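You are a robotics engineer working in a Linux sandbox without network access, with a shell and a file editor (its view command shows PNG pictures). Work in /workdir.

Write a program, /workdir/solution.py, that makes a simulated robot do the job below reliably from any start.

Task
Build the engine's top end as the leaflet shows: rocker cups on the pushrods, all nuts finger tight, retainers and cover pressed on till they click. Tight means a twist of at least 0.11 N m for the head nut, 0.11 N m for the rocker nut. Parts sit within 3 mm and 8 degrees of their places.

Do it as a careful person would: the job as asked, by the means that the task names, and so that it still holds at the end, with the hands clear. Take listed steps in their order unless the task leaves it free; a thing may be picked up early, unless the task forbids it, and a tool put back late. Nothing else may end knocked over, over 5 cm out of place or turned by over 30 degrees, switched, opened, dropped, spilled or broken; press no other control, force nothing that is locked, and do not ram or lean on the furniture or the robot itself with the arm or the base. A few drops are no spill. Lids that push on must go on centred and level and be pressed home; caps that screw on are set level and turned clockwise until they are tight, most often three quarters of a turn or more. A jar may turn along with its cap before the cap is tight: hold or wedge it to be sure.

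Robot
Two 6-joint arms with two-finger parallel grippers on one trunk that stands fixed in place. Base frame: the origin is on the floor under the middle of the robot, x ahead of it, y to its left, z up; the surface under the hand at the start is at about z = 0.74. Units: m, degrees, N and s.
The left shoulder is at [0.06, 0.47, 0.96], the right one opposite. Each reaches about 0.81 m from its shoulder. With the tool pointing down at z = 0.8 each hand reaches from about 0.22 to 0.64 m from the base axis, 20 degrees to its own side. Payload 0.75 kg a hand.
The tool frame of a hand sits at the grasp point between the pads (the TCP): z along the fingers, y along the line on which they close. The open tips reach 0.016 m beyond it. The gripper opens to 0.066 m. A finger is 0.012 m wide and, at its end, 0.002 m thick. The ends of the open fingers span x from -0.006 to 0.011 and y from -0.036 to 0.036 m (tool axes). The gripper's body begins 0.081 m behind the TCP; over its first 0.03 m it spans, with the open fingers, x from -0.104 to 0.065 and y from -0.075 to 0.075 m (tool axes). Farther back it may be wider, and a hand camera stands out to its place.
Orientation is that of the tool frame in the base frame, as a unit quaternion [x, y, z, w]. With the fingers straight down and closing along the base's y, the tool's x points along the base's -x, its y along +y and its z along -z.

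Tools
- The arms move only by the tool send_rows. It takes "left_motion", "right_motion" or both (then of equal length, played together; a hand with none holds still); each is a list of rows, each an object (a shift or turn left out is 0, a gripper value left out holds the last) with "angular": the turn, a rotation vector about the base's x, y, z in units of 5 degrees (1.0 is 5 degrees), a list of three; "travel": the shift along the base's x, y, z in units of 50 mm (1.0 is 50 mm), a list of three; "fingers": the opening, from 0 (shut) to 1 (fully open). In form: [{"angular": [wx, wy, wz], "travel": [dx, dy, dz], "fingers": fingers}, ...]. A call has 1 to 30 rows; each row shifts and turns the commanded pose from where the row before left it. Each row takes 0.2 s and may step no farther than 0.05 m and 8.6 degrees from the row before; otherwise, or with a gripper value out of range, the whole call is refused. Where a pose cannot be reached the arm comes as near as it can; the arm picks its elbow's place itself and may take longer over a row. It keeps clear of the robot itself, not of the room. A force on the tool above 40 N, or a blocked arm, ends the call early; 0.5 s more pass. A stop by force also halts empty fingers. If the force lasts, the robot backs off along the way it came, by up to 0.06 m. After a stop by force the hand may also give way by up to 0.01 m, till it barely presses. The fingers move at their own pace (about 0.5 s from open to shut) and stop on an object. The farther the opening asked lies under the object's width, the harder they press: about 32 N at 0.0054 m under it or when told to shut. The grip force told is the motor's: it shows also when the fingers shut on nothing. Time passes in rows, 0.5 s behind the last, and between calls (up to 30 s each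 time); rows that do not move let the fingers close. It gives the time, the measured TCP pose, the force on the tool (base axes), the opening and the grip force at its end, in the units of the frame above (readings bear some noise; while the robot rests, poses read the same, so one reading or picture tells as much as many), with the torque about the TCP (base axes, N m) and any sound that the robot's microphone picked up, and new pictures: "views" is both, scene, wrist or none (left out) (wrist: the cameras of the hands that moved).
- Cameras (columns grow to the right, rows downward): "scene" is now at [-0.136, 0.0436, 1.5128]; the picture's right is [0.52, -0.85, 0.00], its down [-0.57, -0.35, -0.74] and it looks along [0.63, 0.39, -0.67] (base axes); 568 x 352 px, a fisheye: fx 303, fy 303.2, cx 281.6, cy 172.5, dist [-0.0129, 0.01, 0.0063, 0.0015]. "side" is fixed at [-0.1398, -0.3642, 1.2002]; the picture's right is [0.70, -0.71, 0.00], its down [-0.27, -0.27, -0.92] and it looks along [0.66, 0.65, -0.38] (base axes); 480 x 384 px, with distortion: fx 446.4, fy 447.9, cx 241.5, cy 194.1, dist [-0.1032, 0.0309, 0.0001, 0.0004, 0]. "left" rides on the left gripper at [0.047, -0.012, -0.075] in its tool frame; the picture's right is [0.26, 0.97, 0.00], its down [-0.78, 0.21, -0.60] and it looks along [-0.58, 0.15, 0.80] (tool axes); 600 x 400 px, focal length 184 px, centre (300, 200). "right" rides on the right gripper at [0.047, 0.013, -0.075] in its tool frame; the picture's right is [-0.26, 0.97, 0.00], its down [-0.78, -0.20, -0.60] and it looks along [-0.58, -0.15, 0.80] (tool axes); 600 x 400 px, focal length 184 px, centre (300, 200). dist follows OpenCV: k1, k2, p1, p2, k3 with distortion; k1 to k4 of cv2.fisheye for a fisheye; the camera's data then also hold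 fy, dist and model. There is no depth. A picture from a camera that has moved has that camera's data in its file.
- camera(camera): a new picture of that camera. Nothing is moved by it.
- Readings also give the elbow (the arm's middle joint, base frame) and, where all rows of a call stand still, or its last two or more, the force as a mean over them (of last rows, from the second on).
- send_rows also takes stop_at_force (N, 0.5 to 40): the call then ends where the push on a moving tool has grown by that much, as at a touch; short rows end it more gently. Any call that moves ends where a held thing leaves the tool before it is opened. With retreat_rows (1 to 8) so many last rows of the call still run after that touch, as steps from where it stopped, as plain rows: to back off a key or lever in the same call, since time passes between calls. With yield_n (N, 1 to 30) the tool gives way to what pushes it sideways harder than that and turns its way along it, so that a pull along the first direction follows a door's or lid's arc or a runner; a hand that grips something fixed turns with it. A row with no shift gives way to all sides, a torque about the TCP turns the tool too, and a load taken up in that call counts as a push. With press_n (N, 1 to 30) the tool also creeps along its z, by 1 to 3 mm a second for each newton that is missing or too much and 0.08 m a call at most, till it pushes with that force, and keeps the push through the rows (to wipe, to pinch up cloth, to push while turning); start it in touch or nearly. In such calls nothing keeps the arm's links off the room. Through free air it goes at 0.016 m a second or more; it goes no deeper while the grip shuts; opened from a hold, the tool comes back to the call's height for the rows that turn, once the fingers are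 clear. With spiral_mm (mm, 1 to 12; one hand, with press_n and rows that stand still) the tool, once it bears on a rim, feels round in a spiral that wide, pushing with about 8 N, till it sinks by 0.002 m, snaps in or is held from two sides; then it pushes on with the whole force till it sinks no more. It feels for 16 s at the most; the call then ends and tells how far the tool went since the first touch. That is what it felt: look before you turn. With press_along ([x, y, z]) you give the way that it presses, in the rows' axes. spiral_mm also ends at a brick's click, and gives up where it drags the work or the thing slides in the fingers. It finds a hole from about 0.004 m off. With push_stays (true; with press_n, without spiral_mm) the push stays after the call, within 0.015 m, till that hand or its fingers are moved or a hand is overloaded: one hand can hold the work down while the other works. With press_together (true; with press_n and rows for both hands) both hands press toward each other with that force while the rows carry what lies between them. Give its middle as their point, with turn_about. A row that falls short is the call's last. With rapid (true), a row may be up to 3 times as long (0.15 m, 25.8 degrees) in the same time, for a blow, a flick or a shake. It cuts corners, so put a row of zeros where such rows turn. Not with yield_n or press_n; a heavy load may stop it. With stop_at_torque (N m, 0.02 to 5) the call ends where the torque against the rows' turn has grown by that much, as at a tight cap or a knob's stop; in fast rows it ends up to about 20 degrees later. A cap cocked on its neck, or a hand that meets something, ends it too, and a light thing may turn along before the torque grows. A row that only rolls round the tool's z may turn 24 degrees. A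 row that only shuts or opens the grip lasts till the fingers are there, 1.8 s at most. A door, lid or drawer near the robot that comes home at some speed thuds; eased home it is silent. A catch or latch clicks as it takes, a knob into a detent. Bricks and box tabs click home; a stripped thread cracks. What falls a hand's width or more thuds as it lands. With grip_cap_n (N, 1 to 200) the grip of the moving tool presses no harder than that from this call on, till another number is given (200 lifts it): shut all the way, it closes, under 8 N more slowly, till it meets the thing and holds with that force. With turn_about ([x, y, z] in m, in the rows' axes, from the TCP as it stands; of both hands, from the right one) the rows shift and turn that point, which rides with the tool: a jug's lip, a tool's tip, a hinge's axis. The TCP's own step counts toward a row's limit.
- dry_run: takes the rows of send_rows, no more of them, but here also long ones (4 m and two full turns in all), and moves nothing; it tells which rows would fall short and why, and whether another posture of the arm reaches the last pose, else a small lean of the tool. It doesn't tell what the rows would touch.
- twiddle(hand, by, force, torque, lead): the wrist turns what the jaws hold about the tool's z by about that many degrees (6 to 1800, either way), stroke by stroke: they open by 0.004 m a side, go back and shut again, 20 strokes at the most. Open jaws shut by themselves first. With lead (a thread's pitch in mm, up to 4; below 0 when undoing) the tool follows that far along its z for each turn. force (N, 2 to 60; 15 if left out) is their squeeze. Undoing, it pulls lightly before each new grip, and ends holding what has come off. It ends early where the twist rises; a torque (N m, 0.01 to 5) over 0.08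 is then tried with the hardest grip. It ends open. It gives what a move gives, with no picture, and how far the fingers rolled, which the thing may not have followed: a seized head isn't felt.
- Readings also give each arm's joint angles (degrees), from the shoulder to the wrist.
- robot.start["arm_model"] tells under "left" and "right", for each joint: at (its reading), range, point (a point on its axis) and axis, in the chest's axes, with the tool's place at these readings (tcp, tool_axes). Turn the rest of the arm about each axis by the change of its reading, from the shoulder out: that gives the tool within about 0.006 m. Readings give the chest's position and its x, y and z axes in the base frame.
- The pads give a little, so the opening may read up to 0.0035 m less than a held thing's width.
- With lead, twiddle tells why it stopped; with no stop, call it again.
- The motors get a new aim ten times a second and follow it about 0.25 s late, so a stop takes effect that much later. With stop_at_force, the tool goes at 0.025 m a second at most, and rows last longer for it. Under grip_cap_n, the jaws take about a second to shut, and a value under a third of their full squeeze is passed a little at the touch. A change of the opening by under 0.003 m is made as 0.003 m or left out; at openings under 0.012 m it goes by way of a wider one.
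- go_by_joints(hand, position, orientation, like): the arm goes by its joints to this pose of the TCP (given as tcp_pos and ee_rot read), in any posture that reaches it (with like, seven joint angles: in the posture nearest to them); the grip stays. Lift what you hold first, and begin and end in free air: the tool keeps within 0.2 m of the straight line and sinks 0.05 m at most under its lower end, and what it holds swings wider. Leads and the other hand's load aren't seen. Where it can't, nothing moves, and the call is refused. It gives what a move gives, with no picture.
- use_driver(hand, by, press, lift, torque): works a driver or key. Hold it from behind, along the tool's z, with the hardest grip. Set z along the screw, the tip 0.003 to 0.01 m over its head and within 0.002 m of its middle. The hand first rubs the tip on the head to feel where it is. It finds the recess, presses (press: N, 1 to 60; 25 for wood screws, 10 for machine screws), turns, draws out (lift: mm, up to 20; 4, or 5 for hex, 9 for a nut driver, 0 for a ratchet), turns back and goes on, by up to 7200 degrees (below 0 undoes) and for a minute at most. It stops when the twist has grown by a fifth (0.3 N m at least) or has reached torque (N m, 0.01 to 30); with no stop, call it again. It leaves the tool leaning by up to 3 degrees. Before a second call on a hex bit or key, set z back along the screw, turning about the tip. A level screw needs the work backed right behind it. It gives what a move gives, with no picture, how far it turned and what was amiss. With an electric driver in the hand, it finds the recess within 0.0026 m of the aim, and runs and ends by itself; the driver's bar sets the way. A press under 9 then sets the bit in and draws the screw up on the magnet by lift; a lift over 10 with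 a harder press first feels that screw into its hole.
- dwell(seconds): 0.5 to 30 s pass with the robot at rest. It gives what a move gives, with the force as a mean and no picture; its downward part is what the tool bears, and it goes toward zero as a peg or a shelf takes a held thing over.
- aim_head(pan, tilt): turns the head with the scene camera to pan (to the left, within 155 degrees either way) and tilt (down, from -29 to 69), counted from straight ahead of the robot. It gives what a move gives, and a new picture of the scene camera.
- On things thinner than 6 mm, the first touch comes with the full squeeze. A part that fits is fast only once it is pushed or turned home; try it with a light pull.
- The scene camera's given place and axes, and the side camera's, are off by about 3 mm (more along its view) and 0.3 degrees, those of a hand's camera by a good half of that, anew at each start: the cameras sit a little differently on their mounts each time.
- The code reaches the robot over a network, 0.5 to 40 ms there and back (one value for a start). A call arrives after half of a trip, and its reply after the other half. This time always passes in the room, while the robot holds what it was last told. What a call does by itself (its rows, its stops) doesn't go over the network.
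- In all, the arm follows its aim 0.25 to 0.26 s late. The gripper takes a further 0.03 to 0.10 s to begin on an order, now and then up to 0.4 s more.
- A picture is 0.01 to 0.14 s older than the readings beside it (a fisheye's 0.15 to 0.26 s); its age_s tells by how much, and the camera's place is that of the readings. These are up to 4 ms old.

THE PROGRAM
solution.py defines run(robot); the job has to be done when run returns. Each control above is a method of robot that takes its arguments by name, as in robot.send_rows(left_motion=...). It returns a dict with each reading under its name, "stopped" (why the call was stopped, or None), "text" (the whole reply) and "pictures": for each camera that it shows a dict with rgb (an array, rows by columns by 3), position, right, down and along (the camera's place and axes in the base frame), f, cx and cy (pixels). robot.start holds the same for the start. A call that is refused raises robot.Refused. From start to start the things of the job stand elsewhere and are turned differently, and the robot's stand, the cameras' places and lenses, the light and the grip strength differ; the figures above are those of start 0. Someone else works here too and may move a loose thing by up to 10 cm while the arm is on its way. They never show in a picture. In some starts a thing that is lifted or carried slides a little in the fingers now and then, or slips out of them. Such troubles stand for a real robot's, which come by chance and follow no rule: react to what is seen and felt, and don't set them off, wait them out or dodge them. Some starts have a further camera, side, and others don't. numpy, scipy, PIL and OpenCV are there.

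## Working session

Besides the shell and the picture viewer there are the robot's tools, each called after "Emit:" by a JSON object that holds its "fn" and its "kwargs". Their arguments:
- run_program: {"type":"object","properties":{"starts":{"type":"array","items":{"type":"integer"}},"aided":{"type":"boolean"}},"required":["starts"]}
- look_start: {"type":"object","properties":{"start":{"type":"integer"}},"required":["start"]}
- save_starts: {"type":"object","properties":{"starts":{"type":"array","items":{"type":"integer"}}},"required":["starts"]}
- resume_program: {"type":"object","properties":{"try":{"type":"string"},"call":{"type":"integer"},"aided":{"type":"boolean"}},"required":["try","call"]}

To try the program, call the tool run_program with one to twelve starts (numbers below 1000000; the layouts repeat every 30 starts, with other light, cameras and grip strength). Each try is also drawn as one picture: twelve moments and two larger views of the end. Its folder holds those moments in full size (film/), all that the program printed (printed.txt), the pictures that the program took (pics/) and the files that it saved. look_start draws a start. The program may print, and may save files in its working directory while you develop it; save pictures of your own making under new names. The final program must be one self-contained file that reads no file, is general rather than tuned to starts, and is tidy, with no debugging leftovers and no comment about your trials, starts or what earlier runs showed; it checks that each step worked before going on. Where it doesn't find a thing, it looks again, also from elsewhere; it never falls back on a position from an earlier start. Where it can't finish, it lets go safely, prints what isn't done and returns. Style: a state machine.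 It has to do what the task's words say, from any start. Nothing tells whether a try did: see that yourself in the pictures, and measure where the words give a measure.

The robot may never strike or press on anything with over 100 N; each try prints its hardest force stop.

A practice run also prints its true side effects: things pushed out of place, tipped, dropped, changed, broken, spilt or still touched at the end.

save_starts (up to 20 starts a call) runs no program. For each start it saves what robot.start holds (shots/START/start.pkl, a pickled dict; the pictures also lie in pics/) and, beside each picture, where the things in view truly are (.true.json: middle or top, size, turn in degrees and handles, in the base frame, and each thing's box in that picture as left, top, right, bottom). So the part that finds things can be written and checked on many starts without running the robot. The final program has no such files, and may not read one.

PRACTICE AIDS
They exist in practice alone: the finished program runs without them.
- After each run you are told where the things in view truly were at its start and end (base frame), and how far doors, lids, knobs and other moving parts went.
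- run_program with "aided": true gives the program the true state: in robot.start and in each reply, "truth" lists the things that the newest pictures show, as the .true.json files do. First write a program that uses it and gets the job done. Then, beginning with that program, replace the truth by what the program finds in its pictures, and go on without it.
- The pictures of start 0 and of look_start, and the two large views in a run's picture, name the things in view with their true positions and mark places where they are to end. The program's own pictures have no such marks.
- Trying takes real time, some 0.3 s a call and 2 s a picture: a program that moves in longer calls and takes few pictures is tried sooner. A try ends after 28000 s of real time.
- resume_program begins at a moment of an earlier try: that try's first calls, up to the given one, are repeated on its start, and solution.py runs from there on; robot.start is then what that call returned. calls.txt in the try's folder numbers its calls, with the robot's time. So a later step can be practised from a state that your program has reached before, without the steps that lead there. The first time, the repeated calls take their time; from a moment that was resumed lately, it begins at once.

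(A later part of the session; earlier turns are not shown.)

```bash
cd /workdir; cat src/d_vision.py src/e_arm.py
```

```text
# ------------------------------------------------------------------ seeing


# Log ratios against the table: red to green, brightness, blue to green; and how much they scatter.
TINTS = {
    "table": ((0.0, -0.1, 0.0), (0.06, 0.35, 0.05)),
    "copper": ((0.5, 0.0, -0.25), (0.12, 0.3, 0.09)),
    "metal": ((0.11, 0.1, 0.14), (0.07, 0.3, 0.05)),
    "wood": ((0.24, 0.38, -0.13), (0.08, 0.25, 0.07)),
    "red": ((1.0, -0.6, 0.06), (0.25, 0.4, 0.12)),
    "blue": ((-0.12, -0.25, 0.44), (0.13, 0.35, 0.12)),
    "paper": ((0.07, 0.65, 0.16), (0.07, 0.13, 0.06)),
    "dark": ((0.2, -0.9, 0.16), (0.1, 0.3, 0.07)),
}


def sample(image, where):
    """Values of an image at an array of (column, row) places."""
    grid = np.ascontiguousarray(where, np.float32).reshape(len(where), -1, 2)
    values = cv2.remap(image, grid, None, cv2.INTER_LINEAR, borderMode=cv2.BORDER_CONSTANT)
    return values.reshape(where.shape[:-1] + image.shape[2:])


class Fit:
    """Where a shape was found: its pose in the camera's frame, and how well it fits."""

    def __init__(self, pose, offset, spread, support, length):
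        self.pose = pose
        self.offset = offset      # from the guess, in sigmas
        self.spread = spread      # covariance of the offset
        self.support = support    # share of the visible outline that the picture bears out
        self.length = length      # of the visible outline, in pixels
        self.evidence = (support - 0.25) * length


class Picture:
    def __init__(self, data):
        self.rgb = np.asarray(data["rgb"])
        self.focal = np.array([data["f"], data.get("fy", data["f"])], float)
        self.centre = np.array([data["cx"], data["cy"]], float) - 0.5
        self.fisheye = np.array(data["dist"], float) if data.get("model") == "fisheye" else None
        axes = Rotation.from_matrix(np.array([data["right"], data["down"], data["along"]]).T).as_matrix()
        self.pose = frame(np.array(data["position"]) * 1000, axes)
        self.free = np.zeros(self.rgb.shape[:2], np.uint8)
        self.free[2:-2, 2:-2] = 1
        self.colour = cv2.GaussianBlur(self.rgb.astype(np.float32), (0, 0), 0.6)
        self.du = cv2.Scharr(self.colour, cv2.CV_32F, 1, 0, scale=1 / 32)
        self.dv = cv2.Scharr(self.colour, cv2.CV_32F, 0, 1, scale=1 / 32)
        uu, vv, uv = (self.du ** 2).sum(2), (self.dv ** 2).sum(2), (self.du * self.dv).sum(2)
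        self.faint = max(3.0, 2.5 * float(np.sqrt(np.percentile(uu + vv, 40))))
        self.grain = np.dstack([uu - vv, 2 * uv]) / (uu + vv + 4 * self.faint ** 2)[..., None]

    def project(self, points):
        z = np.maximum(points[..., 2:], 1.0)
        xy = points[..., :2] / z
        if self.fisheye is not None:
            r = np.maximum(norm(xy, axis=-1, keepdims=True), 1e-9)
            t = np.arctan(r)
            xy = xy / r * t * np.polyval(np.r_[self.fisheye[::-1], 1], t * t)
        return xy * self.focal + self.centre

    def is_free(self, pixels):
        return sample(self.free, np.round(pixels)[:, None])[:, 0] > 0

    def cover(self, points, margin=2):
        """Takes the convex body round these points out of the picture's use."""
        corners = np.round(np.clip(self.project(points), -4000, 4000)).astype(np.int32)
        hull = cv2.convexHull(corners)
        cv2.fillConvexPoly(self.free, hull, 0)
        cv2.polylines(self.free, [hull], True, 0, 2 * margin)

    def outline(self, shape, pose, screens=(), anywhere=False):
        """The visible contour points of a shape at pose: their places, their directions, and their pixel lengths."""
        eye = inverse(pose)[:3, 3]
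        points, directions, lengths = shape.contour(eye)
        seen = carry(pose, points)
        pixels = self.project(seen)
        keep = np.flatnonzero((seen[:, 2] > 15) & (lengths > 0) & (self.is_free(pixels) | anywhere))
        if len(keep):
            keep = keep[~shape.hides(eye, points[keep])]
        for screen, place in screens:
            back = inverse(place)
            keep = keep[~screen.hides(back[:3, 3], carry(back, seen[keep]), 0.8)]
        ahead = self.project(carry(pose, points[keep] + directions[keep] * 0.1))
        return points[keep], directions[keep], norm(ahead - pixels[keep], axis=1) * 10 * lengths[keep]

    def linearise(self, pose, points, directions, motions):
        """Pixels, normals there, and how the pixels move with each of the motions."""
        pixels = self.project(carry(pose, points))
        along = self.project(carry(pose, points + directions * 0.1)) - pixels
        normals = along[:, ::-1] * (1, -1) / (norm(along, axis=1, keepdims=True) + 1e-9)
        flow = [(self.project(carry(pose, points + 1e-3 * (m[:3] + np.cross(m[3:], points)))) - pixels) * 1e3 for m in motions.T]
        return pixels, normals, np.stack(flow, 2)

    def nearest_edges(self, pixels, normals, reach):
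        """For each pixel: how far along its normal the likeliest edge lies, and how clear that is (0 to 1)."""
        steps = np.arange(-reach - 0.5, reach + 0.6, 0.5)
        where = pixels[:, None] + steps[:, None] * normals[:, None]
        du, dv = sample(self.du, where), sample(self.dv, where)
        nu, nv = normals[:, 0, None, None], normals[:, 1, None, None]
        across, along = norm(du * nu + dv * nv, axis=2), norm(du * nv - dv * nu, axis=2)
        before, here, after = across[:, :-2], across[:, 1:-1], across[:, 2:]
        clear = np.maximum(here ** 2 - 3 * along[:, 1:-1] ** 2, 0) / (here ** 2 + 2 * self.faint ** 2)
        clear *= (here >= before) & (here > after)
        place = steps[1:-1] + np.clip(0.25 * (after - before) / (2 * here - before - after + 1e-6), -0.25, 0.25)
        best = (clear * here ** 0.3 * np.exp(-(place / reach) ** 2)).argmax(1)
        rows = np.arange(len(pixels))
        return place[rows, best], clear[rows, best]

    def refine(self, shape, guess, motions, offset, screens=(), reaches=(3.0, 2.5, 2.0, 1.5)):
        """Draws the shape on to the edges near it."""
        for i, reach in enumerate(reaches):
            pose = moved(guess, motions @ offset)
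            if i % 2 == 0:
                points, directions, lengths = self.outline(shape, pose, screens)
                if len(points) < 6:
                    return Fit(pose, offset, np.eye(len(offset)), 0.0, 0.0)
                share = np.minimum(lengths, 4.0)
            pixels, normals, flow = self.linearise(pose, points, directions, motions)
            slope = np.einsum("ni,nik->nk", normals, flow)
            gap, clear = self.nearest_edges(pixels, normals, reach)
            step = np.zeros(len(offset))
            for width in (0.7 * reach, 0.45 * reach, 0.35 * reach):
                weight = share * clear / (1 + ((gap - slope @ step) / width) ** 2) ** 2
                sureness = (slope.T * weight) @ slope + np.eye(len(offset))
                step = np.linalg.solve(sureness, slope.T @ (weight * gap) - offset)
            offset = offset + step
        support = share @ (np.minimum(1.5 * clear, 1) * np.exp(-(gap - slope @ step) ** 2)) / share.sum()
        return Fit(moved(guess, motions @ offset), offset, np.linalg.inv(sureness), support, share.sum())

    def candidates(self, shape, guess, motions, screens, count):
        """Offsets, within three sigma of the guess, at which the shape's outline runs with the picture's edges."""
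        points, directions, lengths = self.outline(shape, guess, screens)
        if len(points) < 6:
            return []
        pick = np.linspace(0, len(points) - 1, min(len(points), 260)).astype(int)
        share = np.minimum(lengths[pick], 4.0)
        share /= share.sum()
        pixels, normals, flow = self.linearise(guess, points[pick], directions[pick], motions)
        doubled = np.c_[normals[:, 0] ** 2 - normals[:, 1] ** 2, 2 * normals[:, 0] * normals[:, 1]] * share[:, None]
        slope = np.einsum("ni,nik->nk", normals, flow)
        sizes, ways = np.linalg.eigh((slope.T * share) @ slope)
        sizes, ways = np.sqrt(np.maximum(sizes[::-1], 1e-9)), ways[:, ::-1]
        grain = cv2.GaussianBlur(self.grain * self.free[..., None], (0, 0), 0.8)
        beam = np.zeros((1, len(sizes)))
        for i in np.flatnonzero(sizes > 0.4):
            n = min(int(3 * sizes[i] / 1.2), 24)
            steps = np.linspace(-3, 3, 2 * n + 1) if n else np.zeros(1)
            beam = (beam[:, None] + steps[:, None] * ways[:, i]).reshape(-1, len(sizes))
            beam = beam[norm(beam, axis=1) < 3.8]
            if i:
                where = pixels + np.einsum("nik,bk->bni", flow, beam, optimize=True)
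                score = (sample(grain, where) * doubled).sum((1, 2)) - 0.003 * (beam ** 2).sum(1)
                beam = beam[np.argsort(-score)[:150]]
        chosen = []
        for offset in beam:
            if len(chosen) < count and all(norm((offset - c) @ ways * sizes) > 2.2 for c in chosen):
                chosen.append(offset)
        return chosen

    def fit(self, shape, guess, motions, screens=(), count=4):
        """The best pose of a shape near a guess; motions are the one-sigma ways in which the guess may be wrong."""
        offsets = [np.zeros(motions.shape[1])] + self.candidates(shape, guess, motions, screens, count)
        fits = [self.refine(shape, guess, motions, offset, screens) for offset in offsets]
        length = max(f.length for f in fits)
        best = max(fits, key=lambda f: f.evidence - 0.004 * length * f.offset @ f.offset)
        return self.refine(shape, guess, motions, best.offset, screens, (2.0, 1.5))

    def tints(self, table):
        """For each colour in TINTS, how likely each pixel is to show it; table lists points that lie mostly on the table."""
        level = np.log(self.colour + 12)
        tint = level - level[..., 1:2] * (1, 0, 1)
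        pixels = self.project(table)
        seen = sample(tint, pixels[self.is_free(pixels)][:, None])[:, 0]
        green = seen[:, 0] + seen[:, 2]
        tint -= np.median(seen[(green < np.percentile(green, 60)) & (seen[:, 0] < np.percentile(seen[:, 0], 50))], axis=0)
        odds = {name: np.exp(-0.5 * (((tint - middle) / width) ** 2).sum(2)) for name, (middle, width) in TINTS.items()}
        total = sum(odds.values()) + 0.02
        return {name: (value / total).astype(np.float32) for name, value in odds.items()}

    def sweep(self, shape, camera, guess, span, step, yaws):
        """For each yaw, the pose near a guess at which the shape's outline runs best with the picture's edges; the best first."""
        shifts = np.mgrid[-span:span + 0.1:step, -span:span + 0.1:step, 0:1].reshape(3, -1).T
        grain = cv2.GaussianBlur(self.grain * self.free[..., None], (0, 0), 0.8)
        back, found = inverse(camera), []
        for yaw in yaws:
            pose = frame(guess[:3, 3], spin(yaw * UP) @ guess[:3, :3])
            points, directions, lengths = self.outline(shape, back @ pose, anywhere=True)
            if len(points) < 6:
                continue
            pick = np.linspace(0, len(points) - 1, min(len(points), 200)).astype(int)
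            _, normals, _ = self.linearise(back @ pose, points[pick], directions[pick], np.eye(6)[:, :1])
            share = np.minimum(lengths[pick], 4.0)
            doubled = np.c_[normals[:, 0] ** 2 - normals[:, 1] ** 2, 2 * normals[:, 0] * normals[:, 1]] * share[:, None]
            where = self.project(carry(back @ pose, points[pick]) + (shifts @ back[:3, :3].T)[:, None])
            score = (sample(grain, where) * doubled).sum((1, 2)) / share.sum()
            found.append((score.max(), frame(pose[:3, 3] + shifts[score.argmax()], pose[:3, :3])))
        return sorted(found, key=lambda f: -f[0])
# ------------------------------------------------------------------ the arm

MOVING = [0, 1, 3, 4, 5, 6]
WRIST = 200.0    # from the wrist's middle to the grasp point
GIVE = np.radians([0.14, 0.14, 0.13, 0.6, 0.4, 0.0])    # how far each joint bends per N m
REACH = 596.0    # from the shoulder to the wrist, short of a straight elbow


class Chain:
    """The joints of the left arm, as the robot describes them."""

    def __init__(self, start):
        model = start["arm_model"]["left"]
        chest = frame(np.array(start["chest position"]) * 1000)
        self.rest = np.radians(model["at"])[MOVING]
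        self.limits = np.radians(model["range"])[MOVING]
        self.points = carry(chest, np.array(model["point"])[MOVING] * 1000)
        self.axes = np.array([unit(model["axis"][j]) for j in MOVING])
        self.tool = chest @ frame(np.array(model["tcp"]) * 1000, Rotation.from_matrix(np.array(model["tool_axes"]).T).as_matrix())
        self.shoulder = self.points[1]

    def forward(self, q):
        """The tool's pose, and the motion that each joint gives it (base frame, about the grasp point)."""
        turn, shift, points, axes = np.eye(3), np.zeros(3), np.zeros((6, 3)), np.zeros((6, 3))
        for j in range(6):
            points[j], axes[j] = turn @ self.points[j] + shift, turn @ self.axes[j]
            turn = turn @ spin(self.axes[j] * (q[j] - self.rest[j]))
            shift = points[j] - turn @ self.points[j]
        pose = frame(shift, turn) @ self.tool
        return pose, np.c_[np.cross(axes, pose[:3, 3] - points), axes].T

    def pose(self, q):
        return self.forward(q)[0]

    def loads(self, q):
        """How hard the hand's weight turns each joint: the lever, in units of 0.3 m."""
        pose, motions = self.forward(q)
        return -(motions[2] + np.cross(motions[3:].T, -120 * pose[:3, 2])[:, 2]) / 300

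    def seed(self, pose):
        """Joint angles with the elbow up that bring the tool near to pose."""
        away = pose[:3, 3] - WRIST * pose[:3, 2] - self.shoulder
        bearing = math.atan2(away[1], away[0])
        bend = math.acos(min(norm(away) / 606, 0.99))
        rise = math.atan2(away[2], norm(away[:2]))
        return np.array([-bearing, 78.7 * DEG - bend - rise, 11.3 * DEG + 2 * bend, 0, 90 * DEG + rise - bend, wrap(facing(pose) - bearing)])


class Stiction:
    """How far the aim of each joint must lead before the joint follows; learnt from every free move."""

    def __init__(self, chain):
        self.chain = chain
        self.payload = 0.0
        self.terms = np.radians([[0, 0.2, -0.3, 0, -0.1, 0],         # sag
                                 [0, -1.0, 0, 0, -0.1, 0],           # sag by the hand's weight
                                 [0, -0.3, -0.2, -1.0, -0.7, 0],     # sag by the payload
                                 [0.15, 0.45, 0.4, 0.15, 0.3, 0.2],  # friction
                                 [0, 0.5, 0.1, 0, 0.1, 0],           # friction by the hand's weight
                                 [0, 0.1, 0.05, 0.2, 0.1, 0]]).T     # friction by the payload
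        sizes = [(0.3, 0.4, 0.2 if j < 3 else 0.8, 0.2, 0.25, 0.1 if j < 3 else 0.3) for j in range(6)]
        self.spread = np.array([np.diag(np.radians(size) ** 2) for size in sizes])

    def features(self, q, ways):
        loads, torques = self.chain.loads(q), -self.payload * self.chain.forward(q)[1][2] / 1000
        return np.c_[np.ones(6), loads, torques, ways, ways * abs(loads), ways * abs(torques)]

    def lead(self, q, ways):
        return (self.features(q, ways) * self.terms).sum(1)

    def learn(self, q, ways, leads):
        self.spread += np.diag(np.radians([0.025, 0.005, 0, 0.02, 0.005, 0]) ** 2)
        for j, feature in enumerate(self.features(q, ways)):
            if ways[j]:
                gain = self.spread[j] @ feature / (feature @ self.spread[j] @ feature + (0.17 * DEG) ** 2)
                self.terms[j] += gain * (leads[j] - feature @ self.terms[j])
                self.spread[j] -= np.outer(gain, feature @ self.spread[j])


class Arm:
    """Moves the left arm by its joint angles, leading each joint's aim through its friction."""

    def __init__(self, robot):
        self.robot = robot
        self.chain = Chain(robot.start)
        self.stiction = Stiction(self.chain)
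        self.clicks = 0
        self.take(robot.start)
        self.aim, self.commanded = self.q.copy(), self.chain.pose(self.q)
        self.owed = np.zeros(6)    # what each joint was asked for and has not yet followed

    def take(self, reply):
        """Notes a reply; the rounded joint angles are sharpened with the tool's pose."""
        q = np.radians(reply["left_joint angles"])[MOVING]
        read = frame(np.array(reply["left_tcp_pos"]) * 1000, Rotation.from_quat(reply["left_ee_rot"]).as_matrix())
        pose, motions = self.chain.forward(q)
        weights = np.r_[np.full(3, 1 / 0.06), np.full(3, 1 / (0.06 * DEG))]
        slope = np.r_[motions * weights[:, None], np.eye(6) / (0.04 * DEG)]
        self.q = q + np.linalg.lstsq(slope, np.r_[difference(read, pose) * weights, np.zeros(6)], rcond=None)[0]
        self.reply = reply
        self.gap = reply["left_finger_gap"] * 1000
        self.clicks += any(sound in str(reply.get("heard")) for sound in ("snap", "click"))
        return reply

    def row(self, step):
        """The robot takes a row to 0.1 mm and 0.01 degrees; what is rounded off is made up in the next one."""
        shift, turn = step[:3].round(1), (step[3:] / DEG).round(2)
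        self.commanded = nudged(self.commanded, np.r_[shift, turn * DEG])
        return {"travel": (shift / 50).tolist(), "angular": (turn / 5).tolist()}

    def rows(self, aims):
        rows = []
        for aim in aims:
            step = difference(self.chain.pose(aim), self.commanded)
            parts = int(max(norm(step[:3]) / 46, norm(step[3:]) / (8 * DEG))) + 1
            for share in np.arange(1, parts + 1) / parts:
                rows.append(self.row(difference(self.chain.pose(self.aim + share * (aim - self.aim)), self.commanded)))
            self.aim = aim
        return rows

    def send(self, rows, look=False, **options):
        """Tells whether the rows ran to their end."""
        for first in range(0, len(rows), 30):
            views = "wrist" if look and first + 30 >= len(rows) else "none"
            reply = self.take(self.robot.send_rows(left_motion=rows[first:first + 30], views=views, **options))
            if reply["stopped"] or "out of reach" in reply["text"]:
                self.relax()
                return False
        return True

    def relax(self):
        """Aims the arm where it stands, so that it presses on nothing and its aim is known."""
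        self.aim, self.owed = self.q + self.stiction.lead(self.q, np.zeros(6)), np.zeros(6)
        pose = self.commanded = self.chain.pose(self.aim)
        self.take(self.robot.go_by_joints(hand="left", position=(pose[:3, 3] / 1000).tolist(),
                                          orientation=Rotation.from_matrix(pose[:3, :3]).as_quat().tolist(),
                                          like=np.insert(np.degrees(self.q), 2, 0.0).tolist()))

    def follow(self, path, opening=None, look=False, free=True):
        """Runs through a list of joint angles, one for each row; free says that the hand will touch nothing."""
        path, ways, aims = np.r_[[self.q], path], np.zeros(6), []
        fine = (np.ptp(path, axis=0) < 0.6 * DEG) & (self.owed * (path[-1] - path[0]) > 0)
        extra = self.owed * fine
        for q, step in zip(path[1:], np.diff(path, axis=0)):
            ways = np.where(abs(step) > 1e-5, np.sign(step), ways)
            if not aims:
                aims.append(self.q + self.stiction.lead(self.q, 0.8 * ways))
            aims.append(q + self.stiction.lead(q, ways) + extra)
        rows = self.rows(aims) + [{}]
        if opening is not None:
            rows[len(rows) // 3]["fingers"] = opening / OPEN
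        if not self.send(rows, look):
            return False
        stuck = free & (abs(self.q - path[0]) < 0.04 * DEG)
        self.owed = stuck * np.clip(extra + 0.7 * (path[-1] - self.q), -0.3 * DEG, 0.3 * DEG)
        if free:
            turned = ((self.q - path) * ways).max(0) > 0.15 * DEG
            asked = ((path[-1] - path) * ways).max(0) > 0.3 * DEG
            self.stiction.learn(self.q, ways * (turned | asked), self.aim - self.q)
        return True

    def fingers(self, opening, look=False, **options):
        self.send([{"fingers": opening / OPEN}], look, **options)

    def spiral(self):
        """Feels round for a hole under a light push, and lets up again."""
        self.take(self.robot.send_rows(left_motion=[{}] * 10, press_n=8, press_along=[0, 0, -1], spiral_mm=3, views="none"))
        self.relax()

    def press(self, force):
        """Pushes straight down till it clicks or the push has grown to force. Each joint's aim leads by as much
        as the push bends it, so the tool neither leans nor drags sideways."""
        start, clicks = self.q, self.clicks
        pose, motions = self.chain.forward(start)
        torques = -motions[2] / 1000
        for push in range(4, 2 * force, 4):
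            q = start + np.linalg.solve(motions, np.eye(6)[2]) * (self.chain.pose(self.q)[2, 3] - pose[2, 3])
            aim = q + self.stiction.lead(q, np.clip(20 * torques, -1, 1)) + GIVE * torques * push
            if not self.send(self.rows([aim]) + [{}] * 2) or self.clicks > clicks or self.reply["left_ft_force"][2] > force:
                break
        self.relax()

    def roll(self, angle, sink=0.0, opening=None, look=False, **options):
        """Turns the last joint alone to an angle, after opening the fingers or letting the aim sink."""
        motions = self.chain.forward(self.aim)[1]
        rows = [] if opening is None else [{"fingers": opening / OPEN}]
        rows += self.rows([self.aim - sink * np.linalg.solve(motions, np.eye(6)[2])] if sink else [])
        turn = angle - self.aim[5]
        count = int(abs(turn) / (23 * DEG)) + 1
        axis = self.chain.forward(self.aim)[1][3:, 5]
        rows += [self.row(np.r_[0, 0, 0, axis * turn / count]) for _ in range(count)]
        self.aim = np.r_[self.aim[:5], angle]
        return self.send(rows + [{}] * 2, look, **options)

    def twist(self):
        """How hard the last joint turns clockwise."""
        return np.array(self.reply["left_ft_torque"]) @ self.chain.forward(self.q)[1][3:, 5]
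```

```bash
cd /workdir; cat src/f_world.py src/g_find.py
```

```text
# ------------------------------------------------------------------ where things are, and where the hand truly is

OFFSETS, SAGS, DRIFT, FLANGE, MOUNT = (slice(6 * i, 6 * i + 6) for i in range(5))
DRIFT_SIZE = np.radians([0.08, 0.08, 0.1, 0.2, 0.2, 0.25])
HAND = "hand"


class Thing:
    def __init__(self, kind, pose, parent, slot):
        self.kind = kind
        self.pose = pose          # in its parent's frame
        self.parent = parent      # a thing, HAND, or None for the room
        self.slot = slot          # of its pose's error in the filter
        self.watched = False      # fitted by itself, not as a piece of its parent
        self.shape = kind.shape
        self.support = None       # in the newest picture; None if it was hardly in view


class World:
    """A Kalman filter over the errors of the arm's readings, the camera's mount and the poses of all things."""

    def __init__(self, chain, start):
        self.chain = chain
        tool = frame(np.array(start["left_tcp_pos"]) * 1000, Rotation.from_quat(start["left_ee_rot"]).as_matrix())
        self.mount = inverse(tool) @ Picture(start["pictures"]["left"]).pose
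        self.flange = np.eye(4)
        self.errors = np.zeros(18)
        self.spread = np.diag(np.r_[np.radians([1.2, 0.6, 0.8, 3.5, 2.5, 2.5]), np.radians([0.01, 0.3, 0.3, 0.6, 0.6, 0.01]), DRIFT_SIZE,
                                    0.5, 0.5, 0.5, np.radians([0.3, 0.3, 0.3]), 1, 1, 3, np.radians([0.12, 0.12, 0.12])] ** 2)
        self.things = []
        self.q = chain.rest

    def angle_errors(self, q):
        return self.errors[OFFSETS] + self.errors[SAGS] * self.chain.loads(q) + self.errors[DRIFT]

    def true_angles(self, q):
        return q + self.angle_errors(q)

    def tool(self, q=None):
        return self.chain.pose(self.true_angles(self.q if q is None else q)) @ self.flange

    def solve(self, pose, q=None):
        """The joint readings at which the tool truly has this pose, or None if there are none."""
        wanted = pose @ inverse(self.flange)
        if norm(wanted[:3, 3] - WRIST * wanted[:3, 2] - self.chain.shoulder) > REACH + 7:
            return None
        q = self.chain.seed(wanted) if q is None else self.true_angles(q)
        for _ in range(20):
            reached, motions = self.chain.forward(q)
            step = np.linalg.solve(motions, difference(wanted, reached))
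            q = q + step * min(1.0, 0.4 / (abs(step).max() + 1e-12))
            if abs(step).max() < 1e-4:
                q = q - self.angle_errors(q - self.angle_errors(q))
                inside = (q > self.chain.limits[:, 0] + 0.1).all() and (q < self.chain.limits[:, 1] - 0.1).all()
                return q if inside and q[2] > 18 * DEG else None
        return None

    def wrist_bend(self, pose):
        """The wrist is hard to steer where it is nearly straight."""
        q = self.solve(pose)
        return 0.0 if q is None else q[4]

    def arm_is_at(self, q):
        """The part of the arm's error that no model explains fades as the arm moves on, and new error grows."""
        keep = np.ones(len(self.spread))
        keep[DRIFT] = math.exp(-norm((q - self.q) * (1, 1, 1, 0.6, 0.6, 0.4)) / (30 * DEG) - 0.004)
        self.errors[DRIFT] *= keep[DRIFT]
        self.spread *= np.outer(keep, keep)
        self.spread[DRIFT, DRIFT] += np.diag((1 - keep[DRIFT] ** 2) * DRIFT_SIZE ** 2)
        self.q = q

    def add(self, kind, pose, parent=None):
        size = len(self.spread)
        self.spread = np.pad(self.spread, (0, 6))
        self.things.append(Thing(kind, pose, parent, slice(size, size + 6)))
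        return self.things[-1]

    def loosen(self, thing, motions):
        self.spread[thing.slot, thing.slot] += motions @ motions.T

    def put(self, thing, parent, pose, motions):
        """Forgets where a thing was."""
        thing.parent, thing.pose = parent, pose
        self.spread[thing.slot, :] = self.spread[:, thing.slot] = 0
        self.loosen(thing, motions)

    def pose(self, thing):
        if thing is None:
            return np.eye(4)
        return self.tool() if thing == HAND else self.pose(thing.parent) @ thing.pose

    def slopes(self, thing):
        """How each unknown of the filter moves a thing (base frame, about its origin)."""
        if thing is None:
            return np.zeros((6, len(self.spread)))
        if thing != HAND:
            slopes = self.slopes(thing.parent)
            slopes[:, thing.slot] += adjoint(self.pose(thing))
            return slopes
        pose, motions = self.chain.forward(self.true_angles(self.q))
        slopes = self.slopes(None)
        slopes[:, OFFSETS] = slopes[:, DRIFT] = adjoint(frame(pose[:3, 3])) @ motions
        slopes[:, SAGS] = slopes[:, OFFSETS] * self.chain.loads(self.q)
        slopes[:, FLANGE] = adjoint(pose @ self.flange)
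        return slopes

    def hand_over(self, thing, parent):
        """From now on the thing goes with another parent."""
        pose = self.pose(thing)
        change = np.eye(len(self.spread))
        change[thing.slot] = adjoint(inverse(pose)) @ (self.slopes(thing) - self.slopes(parent))
        self.spread = change @ self.spread @ change.T
        thing.parent, thing.pose = parent, inverse(self.pose(parent)) @ pose

    def correct(self, change):
        self.errors += change[:18]
        self.flange, self.mount = moved(self.flange, change[FLANGE]), moved(self.mount, change[MOUNT])
        for thing in self.things:
            thing.pose = moved(thing.pose, change[thing.slot])

    def tell(self, slopes, misses, sigmas):
        """Takes in what is known without a picture: slopes times the unknowns should come to misses."""
        gain = self.spread @ slopes.T @ np.linalg.inv(slopes @ self.spread @ slopes.T + np.diag(np.square(sigmas)))
        self.correct(gain @ misses)
        self.spread -= gain @ slopes @ self.spread

    def family(self, thing):
        """The shape of a thing with all that is fitted along with it."""
        shape = Shape().add(thing.shape)
        for child in self.things:
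            if child.parent is thing and not child.watched:
                shape.add(self.family(child), child.pose)
        return shape

    def camera(self):
        return self.tool() @ self.mount

    def observe(self, picture, thing, shape, screens=(), least=0.45, blur=(0.12, 0.06), count=4):
        """Fits a thing in a picture of the hand's camera, and learns from it if the picture bears it out."""
        pose, camera = self.pose(thing), self.camera()
        slopes = self.slopes(thing) - self.slopes(HAND)
        slopes[:, MOUNT] -= adjoint(camera)
        slopes = adjoint(inverse(pose)) @ slopes
        floor = slack(*blur, inverse(pose) @ self.tool()) if thing is None else slack(*blur)
        motions = np.linalg.cholesky(slopes @ self.spread @ slopes.T + floor @ floor.T)
        fit = picture.fit(shape, inverse(camera) @ pose, motions, screens, count)
        if fit.support > least:
            gain = self.spread @ slopes.T @ np.linalg.inv(motions).T
            self.correct(gain @ fit.offset)
            self.spread -= gain @ (np.eye(6) - fit.spread) @ gain.T
            self.spread = (self.spread + self.spread.T) / 2
        return fit

    def mask_fingers(self, picture, gap):
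        for points in both_sides(FINGER, gap) + both_sides(KNUCKLE, gap):
            picture.cover(carry(inverse(self.mount), points), 1)

    def screens(self, thing, shapes):
        back = inverse(self.camera())
        return [(shape, back @ self.pose(other)) for other, shape in shapes.items() if other is not thing]

    def shapes(self):
        return {thing: self.family(thing) for thing in self.things if thing.watched}

    def length_in_view(self, picture, thing, shapes, tool):
        """How much of a thing's outline the hand's camera would see from this pose of the tool, in pixels."""
        def in_camera(other):
            carried = other.parent == HAND
            return inverse(self.mount) @ other.pose if carried else inverse(tool @ self.mount) @ self.pose(other)

        screens = [(shape, in_camera(other)) for other, shape in shapes.items() if other is not thing]
        return np.minimum(picture.outline(shapes[thing], in_camera(thing), screens)[2], 4).sum()

    def allow_slip(self, picture, thing, shapes):
        """A part may slide down between the pads or, more rarely, swing round in them; the picture tells whether it has."""
        guess, screens = inverse(self.mount) @ thing.pose, self.screens(thing, shapes)
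        slide = slack((0.2, 0.2, 2.5), 0.3, frame(axes=self.pose(thing)[:3, :3].T))
        swing = slack((3, 0.3, 3), (1, 7, 1), inverse(thing.pose) @ flat(3, 0, 8))
        best, ways = picture.fit(thing.shape, guess, slack(0.3, 0.5), screens, 0), None
        for motions, margin in ((slide, 0.13), (swing, 0.22)):
            fit = picture.fit(thing.shape, guess, motions, screens, 6)
            if fit.support > 0.42 + margin and fit.evidence > best.evidence + margin * max(best.length, 60):
                best, ways = fit, motions
        if ways is not None:
            thing.pose = self.mount @ best.pose
            self.loosen(thing, ways / 4)
        self.loosen(thing, slide / 10)

    def sight_rod(self, picture, thing):
        """A pushrod swings easily between the pads, and only its ends show by how much."""
        self.loosen(thing, np.c_[slack((0, 0, 2), 0), slack((0.4, 0.2, 0), (0.5, 5, 0), inverse(thing.pose) @ flat(3, 0, 7))])
        return self.observe(picture, thing, ROD_ENDS, self.screens(thing, self.shapes()), count=10)

    def study(self, picture, gap):
        """Fits all watched things in a picture of the hand's camera, the best seen first."""
        self.mask_fingers(picture, gap)
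        shapes = self.shapes()
        lengths = {thing: self.length_in_view(picture, thing, shapes, self.tool()) for thing in shapes}
        for thing in sorted(shapes, key=lambda t: -lengths[t]):
            thing.support = None
            if lengths[thing] > (150 if thing.kind.tints else 25):
                if thing.parent == HAND:
                    self.allow_slip(picture, thing, shapes)
                thing.support = self.observe(picture, thing, shapes[thing], self.screens(thing, shapes)).support

    def pinch(self, thing):
        """The shutting pads draw a part to their middle and square it up."""
        self.hand_over(thing, HAND)
        kind = thing.kind
        spot = np.r_[kind.at[:2], min(kind.low + 5, kind.height)]
        self.loosen(thing, slack((0.4, 5, 0.4), (5, 1.0, 5 if kind.period else 0.1), frame(spot, thing.pose[:3, :3].T)))
        for _ in range(2):
            closing, ways = thing.pose[1, :3], [UP]
            if kind.closings:
                ways.append(np.cross(UP, min((spin(c * DEG * UP)[:, 0] for c in kind.closings), key=lambda v: v @ closing)))
            slopes = np.zeros((1 + len(ways), len(self.spread)))
            slopes[:, thing.slot] = [np.r_[closing, np.cross(spot, closing)]] + [np.r_[0, 0, 0, np.cross(way, closing)] for way in ways]
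            misses = [-carry(thing.pose, spot)[1]] + [-closing @ way for way in ways]
            self.tell(slopes, np.array(misses), [0.25] + [0.7 * DEG] * len(ways))
# ------------------------------------------------------------------ finding the big things from afar

WORK_AREA = np.mgrid[120:860:8.0, -350:950:8.0, TABLE:TABLE + 1].reshape(3, -1).T


def table_places(picture, camera, tints):
    """The places of the work area that lie within the outline of the table's top."""
    green = sample(tints["table"], picture.project(carry(inverse(camera), WORK_AREA))[:, None])[:, 0] > 0.6
    grid = green.reshape(len(np.unique(WORK_AREA[:, 0])), -1).astype(np.uint8)
    grid = cv2.morphologyEx(grid, cv2.MORPH_OPEN, np.ones((4, 4), np.uint8))
    if not grid.any():
        return WORK_AREA
    patches = cv2.connectedComponents(grid)[1]
    sizes = np.bincount(patches[patches > 0])
    grid = (sizes[patches] > sizes.max() / 12).astype(np.uint8)
    cv2.fillConvexPoly(grid, cv2.convexHull(cv2.findNonZero(grid)), 1)
    return WORK_AREA[cv2.erode(grid, np.ones((5, 5), np.uint8)).ravel() > 0]


def colour_peaks(picture, camera, tints, kind, places, count):
    """The places, out of a list, round which the picture shows the colours of a kind of thing."""
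    back, score = inverse(camera), np.zeros(len(places))
    for name, points, weight in kind.tints:
        where = picture.project(carry(back, places[:, None] + points + kind.rest * UP))
        score += weight * sample(tints[name] * picture.free, where).mean(1)
    peaks = []
    while len(peaks) < count and score.max() > 0.2:
        peaks.append((places[score.argmax()] + kind.rest * UP, score.max()))
        score[norm(places - places[score.argmax()], axis=1) < 45] = 0
    return peaks


def find_from_afar(picture, camera, tints, kind, shape, screens, places):
    """The pose of a big thing that stands somewhere on the table, and how well the picture bears it out."""
    back, best = inverse(camera), (None, 0.0)
    centred = Shape().add(shape, flat(*-kind.at[:2] * (kind is TRAY)))
    peaks = colour_peaks(picture, camera, tints, kind, places, 14)
    for rank, (place, score) in enumerate(peaks):
        if best[1] > 0.4 and (rank > 2 or score < 0.7 * peaks[0][1]):
            break
        size = np.ptp(shape.edges[:, :2], axis=0).max()
        yaws = np.arange(-120 * DEG, -60 * DEG, 0.03) if kind is LEAFLET else np.arange(0, kind.period, 14 / size)
        for _, pose in picture.sweep(centred, camera, frame(place), 150 if kind is LEAFLET else 0.1 * size + 12, 3 + size / 150, yaws)[:6]:
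            fit = picture.fit(centred, back @ pose, slack((3, 3, 1), (0, 0, 3)), screens, 1)
            if fit.support > best[1]:
                pose = camera @ fit.pose @ flat(*-kind.at[:2] * (kind is TRAY))
                best = flat(*pose[:2, 3], TABLE + kind.rest, heading(pose)), fit.support
    return best


def find_nearby(world, picture, thing, around, span):
    """The pose of a thing that stands upright somewhere round a place, and how well the hand's picture bears it out."""
    kind, camera, room = thing.kind, world.camera(), Room(world, [thing])
    back, screens = inverse(camera), []
    for other in world.things:
        if other is not thing and other.kind is not LEAFLET:
            screens.append((other.shape, back @ world.pose(other)))
            if not other.kind.tints:
                picture.cover(carry(screens[-1][1], other.kind.skin), 1)
    size = np.ptp(kind.skin[:, :2], axis=0).max()
    yaws = np.arange(0, kind.period, min(7 / size, 0.35)) if kind.period else [0.0]
    if kind.tints:
        yaws = [yaw for yaw in yaws if abs(wrap(yaw, kind.period)) < 50 * DEG]
    tile, found = 20 + size / 8, []
    for dx, dy in np.mgrid[-span:span + tile:2 * tile, -span:span + tile:2 * tile].reshape(2, -1).T:
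        for level in (TABLE + kind.rest, TABLE + TRAY.rest)[:1 if kind.tints else 2]:
            guess = flat(around[0, 3] + dx, around[1, 3] + dy, level, heading(around))
            if math.hypot(dx, dy) < span + tile and (guess[:3, 3] - camera[:3, 3]) @ camera[:3, 2] > 40:
                found += picture.sweep(kind.shape, camera, guess, tile, 1.3 + size / 80, yaws)[:2]
    best = (None, 0.0)
    for _, pose in sorted(found, key=lambda f: -f[0])[:25]:
        fit = picture.fit(kind.shape, back @ pose, slack((1.5, 1.5, 0.3), (0, 0, 4)), screens, 1)
        whole = np.minimum(picture.outline(kind.shape, fit.pose, anywhere=True)[2], 4).sum()
        pose, score = camera @ fit.pose, fit.support * min(1.0, fit.length / (0.6 * whole + 1))
        if score > best[1] and (kind.tints or room.stands_free(kind, pose)):
            best = pose, score
    return best
```

```bash
cd /workdir; cat src/h_hand.py src/i_survey.py src/j_plan.py
```

```text
# ------------------------------------------------------------------ moving the hand among the things


class Trouble(Exception):
    """A step did not work out."""


class Room:
    """All that the hand may run into."""

    def __init__(self, world, without=()):
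        self.items = [(thing.kind.shape, inverse(world.pose(thing)), norm(thing.kind.skin, axis=1).max())
                      for thing in world.things if thing.parent != HAND and thing not in without]

    def clearance(self, points, sizes=0.0, enough=30.0):
        sizes = np.broadcast_to(sizes, len(points))
        least = min(enough, (points[:, 2] - TABLE - sizes).min())
        for shape, back, radius in self.items:
            local = carry(back, points)
            near = norm(local, axis=1) - sizes < radius + least
            if near.any():
                least = min(least, (shape.distance(local[near]) - sizes[near]).min())
        return least

    def stands_free(self, kind, pose):
        """Whether a thing at pose rests on something and runs into nothing."""
        return self.clearance(carry(pose, kind.skin)) > -2.5 and self.clearance(pose[None, :3, 3]) < 2.5


class Hand:
    """The left hand: it goes to true poses, and looks."""

    def __init__(self, robot):
        self.robot = robot
        self.arm = Arm(robot)
        self.world = World(self.arm.chain, robot.start)
        self.picture = None

    @property
    def held(self):
        return next((thing for thing in self.world.things if thing.parent == HAND), None)

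    def bear(self, weight):
        """A change of the payload bends the arm in a way that the readings do not show."""
        change = weight - self.arm.stiction.payload
        self.world.spread[OFFSETS, OFFSETS] += np.diag(np.radians([0.005, 0.03, 0.03, 0.06, 0.06, 0.02]) * change) ** 2
        self.arm.stiction.payload = weight

    def note(self, look):
        """Takes in the arm's newest reply."""
        self.world.arm_is_at(self.arm.q)
        if look:
            data = self.arm.reply.get("pictures", {}).get("left") or self.robot.camera(camera="left")["pictures"]["left"]
            self.picture = Picture(data)
            self.world.study(self.picture, self.arm.gap)

    def look(self):
        self.arm.reply.pop("pictures", None)
        self.note(True)

    def follow(self, path, opening=None, look=False, free=True):
        done = self.arm.follow(path, opening, look, free)
        if self.held and self.arm.gap < self.held.kind.width - 4.5:
            self.note(False)
            raise Trouble(f"the {self.held.kind.name} has left the fingers")
        self.note(look)
        return done

    def fingers(self, opening, look=False, **options):
        self.arm.fingers(opening, look, **options)
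        self.note(look)

    def straight_path(self, start, goal, q, step):
        change = difference(goal, start)
        count = int(max(norm(change[:3]) / step, norm(change[3:]) / (6 * DEG))) + 1
        path = []
        for share in np.arange(1, count + 1) / count:
            q = self.world.solve(nudged(start, share * change), q)
            if q is None:
                return None
            path.append(q)
        return path

    def line(self, goal, step=8.0, point=(0, 0, TIP), still=0.7, **options):
        """Goes straight to goal. Wrist joints that would turn by less than `still` degrees stay at rest, since they
        move in jerks; the arm's big joints then bring the given point of the tool to its place."""
        world, now = self.world, self.arm.q
        path = self.straight_path(world.tool(), goal, now, step)
        if path is None:
            raise Trouble("a pose is out of reach")
        resting = abs(path[-1] - now) < np.radians([0, 0, 0, still, still, still])
        for q in path:
            wanted = carry(world.tool(q), point)
            q[resting] = now[resting]
            for _ in range(2):
                pose, motions = world.chain.forward(world.true_angles(q))
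                place = carry(pose @ world.flange, point)
                slope = motions[:3, :3] + np.cross(motions[3:, :3].T, place - pose[:3, 3]).T
                q[:3] += np.linalg.solve(slope.T @ slope + 25 * np.eye(3), slope.T @ (wanted - place))
        path = np.array(path)
        idle = abs(path - now).max(0) < 0.025 * DEG
        path[:, idle] = now[idle]
        return self.follow(path, **options)

    def home_in(self, goal, beside, above, tries=4, step=3.0, point=(0, 0, TIP), free=True):
        """Goes to a goal that each new picture corrects, till a point of the tool is near enough to its place."""
        for _ in range(tries):
            self.line(goal(), step, point, look=True, free=free)
            miss = carry(self.world.tool(), point) - carry(goal(), point)
            if norm(miss[:2]) < beside and abs(miss[2]) < above:
                return True
        return False

    def drawn_in(self, pose):
        """The pose, drawn toward the shoulder as far as it takes to reach it."""
        away = pose[:3, 3] - WRIST * pose[:3, 2] - self.world.chain.shoulder
        allowed = math.sqrt(max((REACH - 16) ** 2 - away[2] ** 2, 0))
        return frame(pose[:3, 3] - unit(away * (1, 1, 0)) * max(0.0, norm(away[:2]) - allowed), pose[:3, :3])

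    def body(self, gaps):
        points, sizes = (np.concatenate(part) for part in zip(*[hand_points(gap) for gap in gaps]))
        if self.held:
            skin = carry(self.held.pose, self.held.kind.skin)
            points, sizes = np.r_[points, skin], np.r_[sizes, np.zeros(len(skin))]
        return points, sizes

    def travel(self, goal, opening=None, look=True):
        """Goes to goal over everything: up, across and down, no higher than it has to."""
        world, room = self.world, Room(self.world)
        start, first, last = world.tool(), self.arm.q, world.solve(goal)
        if last is None:
            raise Trouble("a pose is out of reach")
        points, sizes = self.body([self.arm.gap] if opening is None else np.linspace(self.arm.gap, opening, 3))

        def clearance(q):
            return room.clearance(carry(world.tool(q), points), sizes)

        ends, best = (clearance(first), clearance(last)), (-1e9, None)
        low, high = sorted((start[2, 3], goal[2, 3]))
        for level in [low] + list(np.arange(high, max(high, TABLE + 340) + 1, 20)):
            corners = [first]
            for pose, q in ((start, first), (goal, last)):
                corners.append(world.solve(self.drawn_in(raised(pose, level - pose[2, 3])), q) if level > pose[2, 3] + 1 else q)
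            if any(q is None for q in corners):
                continue
            path, way = self.timed(corners + [last])
            wanted = np.minimum(18, np.minimum(ends[0] - 1.5 + 0.25 * way, ends[1] - 1.5 + 0.25 * (way[-1] - way)))
            spare = min(clearance(q) - need for q, need in zip(path, wanted))
            if spare > best[0]:
                best = spare, path
            if spare > 0:
                break
        if best[0] < -12:
            raise Trouble("there is no free way")
        if not self.follow(best[1], opening, look):
            raise Trouble("the arm was stopped on its way")

    def view(self, thing, stances, opening=None):
        """Goes to the one of these poses from which a thing is seen best, and looks."""
        world, room, shapes = self.world, Room(self.world), self.world.shapes()
        points, sizes = self.body([opening or self.arm.gap])
        stances = [tool for tool in stances if world.solve(tool) is not None and room.clearance(carry(tool, points), sizes) > 14]
        if stances:
            self.travel(max(stances, key=lambda tool: world.length_in_view(self.picture, thing, shapes, tool)), opening)
        return bool(stances)

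    def timed(self, corners):
        """Rows through a list of joint angles, slow at the corners; and the way covered at each row."""
        path, way = [], [0.0]
        for a, b in zip(corners, corners[1:]):
            change = difference(self.world.chain.pose(b), self.world.chain.pose(a))
            length = max(norm(change[:3]), 4.0 * abs(b - a).max() / DEG)
            if length > 0.5:
                count = int(length / 24 + 2.2)
                shares = (1 - np.cos(np.arange(1, count + 1) * math.pi / count)) / 2
                path += [a + share * (b - a) for share in shares]
                way += list(way[-1] + shares * length)
        return (path, np.array(way[1:])) if path else ([corners[-1]], np.zeros(1))
# ------------------------------------------------------------------ looking for things

RIGHT_REST = (300.0, -400.0, 1060.0)
LOOKOUT = frame((290, 500, 1080), pointing(0))
HEAD_AIMS = ((28, 48), (40, 52), (15, 44))


def stances_round(place, distances, heights, tilts):
    """Poses of the tool all round a place, with the camera looking toward it."""
    return [frame(place + height * UP - distance * spin(yaw * UP)[:, 0], pointing(yaw, tilt * DEG))
            for yaw in np.radians(range(-150, 151, 30)) for distance in distances for height in heights for tilt in tilts]


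class Scout:
    """Finds the big things with the head's camera, and all else with the hand's."""

    def __init__(self, robot, hand):
        self.robot, self.hand, self.world = robot, hand, hand.world

    def clear_view(self):
        start, arm = self.robot.start, self.hand.arm
        shift = np.array(RIGHT_REST) - np.array(start["right_tcp_pos"]) * 1000
        count = int(norm(shift) / 30) + 1
        rise = [{"travel": [0, 0, max(shift[2], 0) / 200]}] * 4
        shift[2] = min(shift[2], 0)
        arm.take(self.robot.send_rows(right_motion=rise + [{"travel": (shift / count / 50).tolist()}] * count, views="none"))
        arm.relax()
        self.hand.note(False)
        self.hand.follow(self.hand.timed([arm.q, self.world.solve(LOOKOUT)])[0], OPEN)

    def find_big(self, things):
        """Looks for big things on the table, from three aims of the head if need be. Returns those not found."""
        world, missing = self.world, list(things)
        for pan, tilt in HEAD_AIMS:
            picture = Picture(self.robot.aim_head(pan=pan, tilt=tilt)["pictures"]["scene"])
            back = inverse(picture.pose)
            tints = picture.tints(carry(back, WORK_AREA[abs(WORK_AREA[:, :2] - (450, 350)).max(1) < 220]))
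            places = table_places(picture, picture.pose, tints)
            places = places[norm((places - world.chain.shoulder)[:, :2], axis=1) < REACH + WRIST]
            for thing in list(missing):
                for other in world.things:
                    if other.kind.tints and other.parent is None and other not in missing:
                        picture.cover(carry(back @ other.pose, other.kind.skin), 1)
                pose, support = find_from_afar(picture, picture.pose, tints, thing.kind, world.family(thing), (), places)
                if support > 0.3:
                    world.put(thing, None, pose, slack((6, 6, 1), (0.1, 0.1, 1.5)))
                    missing.remove(thing)
            if not missing:
                break
        return missing

    def find_kit(self):
        world, kit = self.world, {}
        for kind in (BLOCK, TRAY, GASKET, COVER, LEAFLET, CYLINDER_HEAD):
            kit[kind] = [world.add(kind, np.eye(4))]
            kit[kind][0].watched = kind is not LEAFLET
        big = list(world.things)
        for kind, places in TRAY_PLACES.items():
            kit[kind] = [world.add(kind, flat(x, y), kit[TRAY][0]) for x, y in places]
        for thing in self.find_big(big):
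            if thing.kind is not LEAFLET:
                raise Trouble(f"the {thing.kind.name} is nowhere to be seen")
            world.things.remove(thing)
        cover = kit[COVER][0]
        if abs(wrap(heading(cover.pose) - heading(kit[BLOCK][0].pose))) > 90 * DEG:
            cover.pose = cover.pose @ flat(yaw=math.pi)
        return kit

    def gauge_arm(self, kit):
        """Learns where the fingers are in the hand's picture, and how the arm's readings err."""
        world, hand = self.world, self.hand
        block, tray = world.pose(kit[BLOCK][0])[:3, 3], carry(world.pose(kit[TRAY][0]), (0, 60, 0))
        world.observe(Picture(self.robot.camera(camera="left")["pictures"]["left"]), HAND, finger_shape(hand.arm.gap), least=0.3)
        hand.travel(frame((block[0] - 30, block[1], TABLE + 300), pointing(0)), look=False)
        picture = Picture(self.robot.camera(camera="left")["pictures"]["left"])
        world.mask_fingers(picture, hand.arm.gap)
        everything = Shape()
        for thing, shape in world.shapes().items():
            everything.add(shape, world.pose(thing))
        world.observe(picture, None, everything, least=0.25, blur=(4, 0.5), count=10)
        world.study(picture, hand.arm.gap)
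        for (x, y, _), height, yaw, tilt in ((block, 230, -70, 5), (tray, 170, -40, 20), (block, 200, 50, 15), (block, 170, 0, 0)):
            goal = hand.drawn_in(frame((x, y, TABLE + height), pointing(yaw * DEG, tilt * DEG)))
            if world.solve(goal) is not None:
                hand.travel(goal)

    def turned_round(self, thing):
        """From afar a big thing looks much the same either way round; the hand's picture decides."""
        world = self.world
        screens, motions = world.screens(thing, world.shapes()), slack((5, 5, 1), (0.5, 0.5, 2))
        guess = inverse(world.camera()) @ world.pose(thing)
        fit = self.hand.picture.fit(thing.shape, guess @ flat(yaw=math.pi), motions, screens)
        if fit.support < max(0.45, (thing.support or 0) + 0.05):
            return False
        world.put(thing, thing.parent, inverse(world.pose(thing.parent)) @ world.camera() @ fit.pose, motions / 2)
        return True

    def find_again(self, thing):
        """Looks for a thing that is not where it was thought to be."""
        world, hand = self.world, self.hand
        around = world.pose(thing)
        for yaw in (None, 0, 70, -70, 140, -140):
            if yaw is not None:
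                toward = math.atan2(*(around[:2, 3] - world.chain.shoulder[:2])[::-1]) + yaw * DEG
                place = np.r_[around[:2, 3], TABLE + 130] - 20 * spin(toward * UP)[:, 0]
                if not hand.view(thing, [hand.drawn_in(frame(place + height * UP, pointing(toward))) for height in (0, 40, 80)], OPEN):
                    continue
            pose, score = find_nearby(world, hand.picture, thing, around, 105)
            if score > 0.45:
                world.put(thing, thing.parent, inverse(world.pose(thing.parent)) @ pose, slack((2, 2, 0.2), (0.2, 0.2, 6)))
                return
            if thing.kind.tints:
                hand.travel(LOOKOUT, look=False)
                if not self.find_big([thing]):
                    return
        raise Trouble(f"the {thing.kind.name} is nowhere to be seen")
# ------------------------------------------------------------------ choosing grips


def grip_pose(kind, pose, axes, rake=0.0):
    """The tool's pose for taking a thing at pose; with rake, the thing lies that far off the middle of the fingers."""
    tool = frame(carry(pose, kind.at) - axes @ (kind.pinch + (0, rake, 0)), axes)
    lowest = carry(tool, np.concatenate(both_sides(TIP_CORNERS, kind.width + 2 * abs(rake))))[:, 2].min()
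    return raised(tool, pose[2, 3] + kind.low - lowest)


def reach(world, tool):
    return norm(tool[:3, 3] - WRIST * tool[:3, 2] - world.chain.shoulder)


def lever(world, tool):
    """How far out the weight of the hand and its load acts on the shoulder."""
    return norm((tool[:3, 3] - 0.63 * WRIST * tool[:3, 2] - world.chain.shoulder)[:2])


def stance_cost(world, room, tool, opening, rise):
    """How awkward it is to come down by `rise` to this pose of the tool; None if it cannot be done."""
    if max(reach(world, tool), reach(world, raised(tool, rise))) > REACH + 8:
        return None
    q, above = world.solve(tool), world.solve(raised(tool, rise))
    if q is None or above is None or min(q[2], above[2]) < 30 * DEG or abs(q[4]) < 10 * DEG:
        return None
    points, sizes = hand_points(opening)
    clear = [room.clearance(carry(raised(tool, height), points), sizes, 10) for height in (0, 6, 18)]
    if min(clear) < -1.5:
        return None
    return (3 * max(0.0, 1 - min(clear)) + 0.4 * max(0.0, 7 - min(clear[1:])) + (q[5] / (80 * DEG)) ** 2
            + (q[3] / (50 * DEG)) ** 2 + max(0.0, 45 - q[2] / DEG) / 10)


class Grip:
    def __init__(self, thing, yaw, tilt, roll, rake):
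        self.kind, self.yaw, self.tilt, self.roll, self.rake = thing.kind, yaw, tilt, roll, rake
        self.opening = min(OPEN, thing.kind.width + thing.kind.spare + 2 * abs(rake))

    def tool(self, pose, above=0.0):
        """Round things are gripped at a yaw in the room, all others at a yaw of their own."""
        yaw = self.yaw + (heading(pose) if self.kind.closings else 0.0)
        return raised(grip_pose(self.kind, pose, pointing(yaw, self.tilt, self.roll), self.rake), above)


def choose_grip(world, thing, tilts, target, rise):
    """The handiest grip on a thing; if a target is given, the same grip must serve there too."""
    kind, pose, room = thing.kind, world.pose(thing), Room(world, [thing] + [other for other in world.things if other.kind is STAND and thing.kind is GASKET])
    yaws = np.radians([c - 90 for c in kind.closings] if kind.closings else range(-180, 180, 12))
    best = (math.inf, None)
    for rake, roll in ((0, 0), (9, 0), (-9, 0), (18, 0), (-18, 0), (18, 8), (-18, -8), (18, -8), (-18, 8)):
        for tilt in tilts:
            for yaw in yaws:
                cost = abs(tilt - kind.tilt) / 8 + abs(rake) / 3 + abs(roll) + 3 * bool(kind.pitch and tilt)
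                grip = Grip(thing, yaw, tilt * DEG, roll * DEG, rake)
                stances = [grip.tool(pose)] + ([] if target is None else [target @ inverse(pose) @ grip.tool(pose)])
                for tool, opening in zip(stances, (grip.opening, kind.width + 8)):
                    more = stance_cost(world, room, tool, opening, rise) if cost < best[0] else None
                    cost = math.inf if more is None else cost + more
                if cost < best[0]:
                    best = cost, grip
        if kind is not ROCKER:
            break
    return best[1]
```

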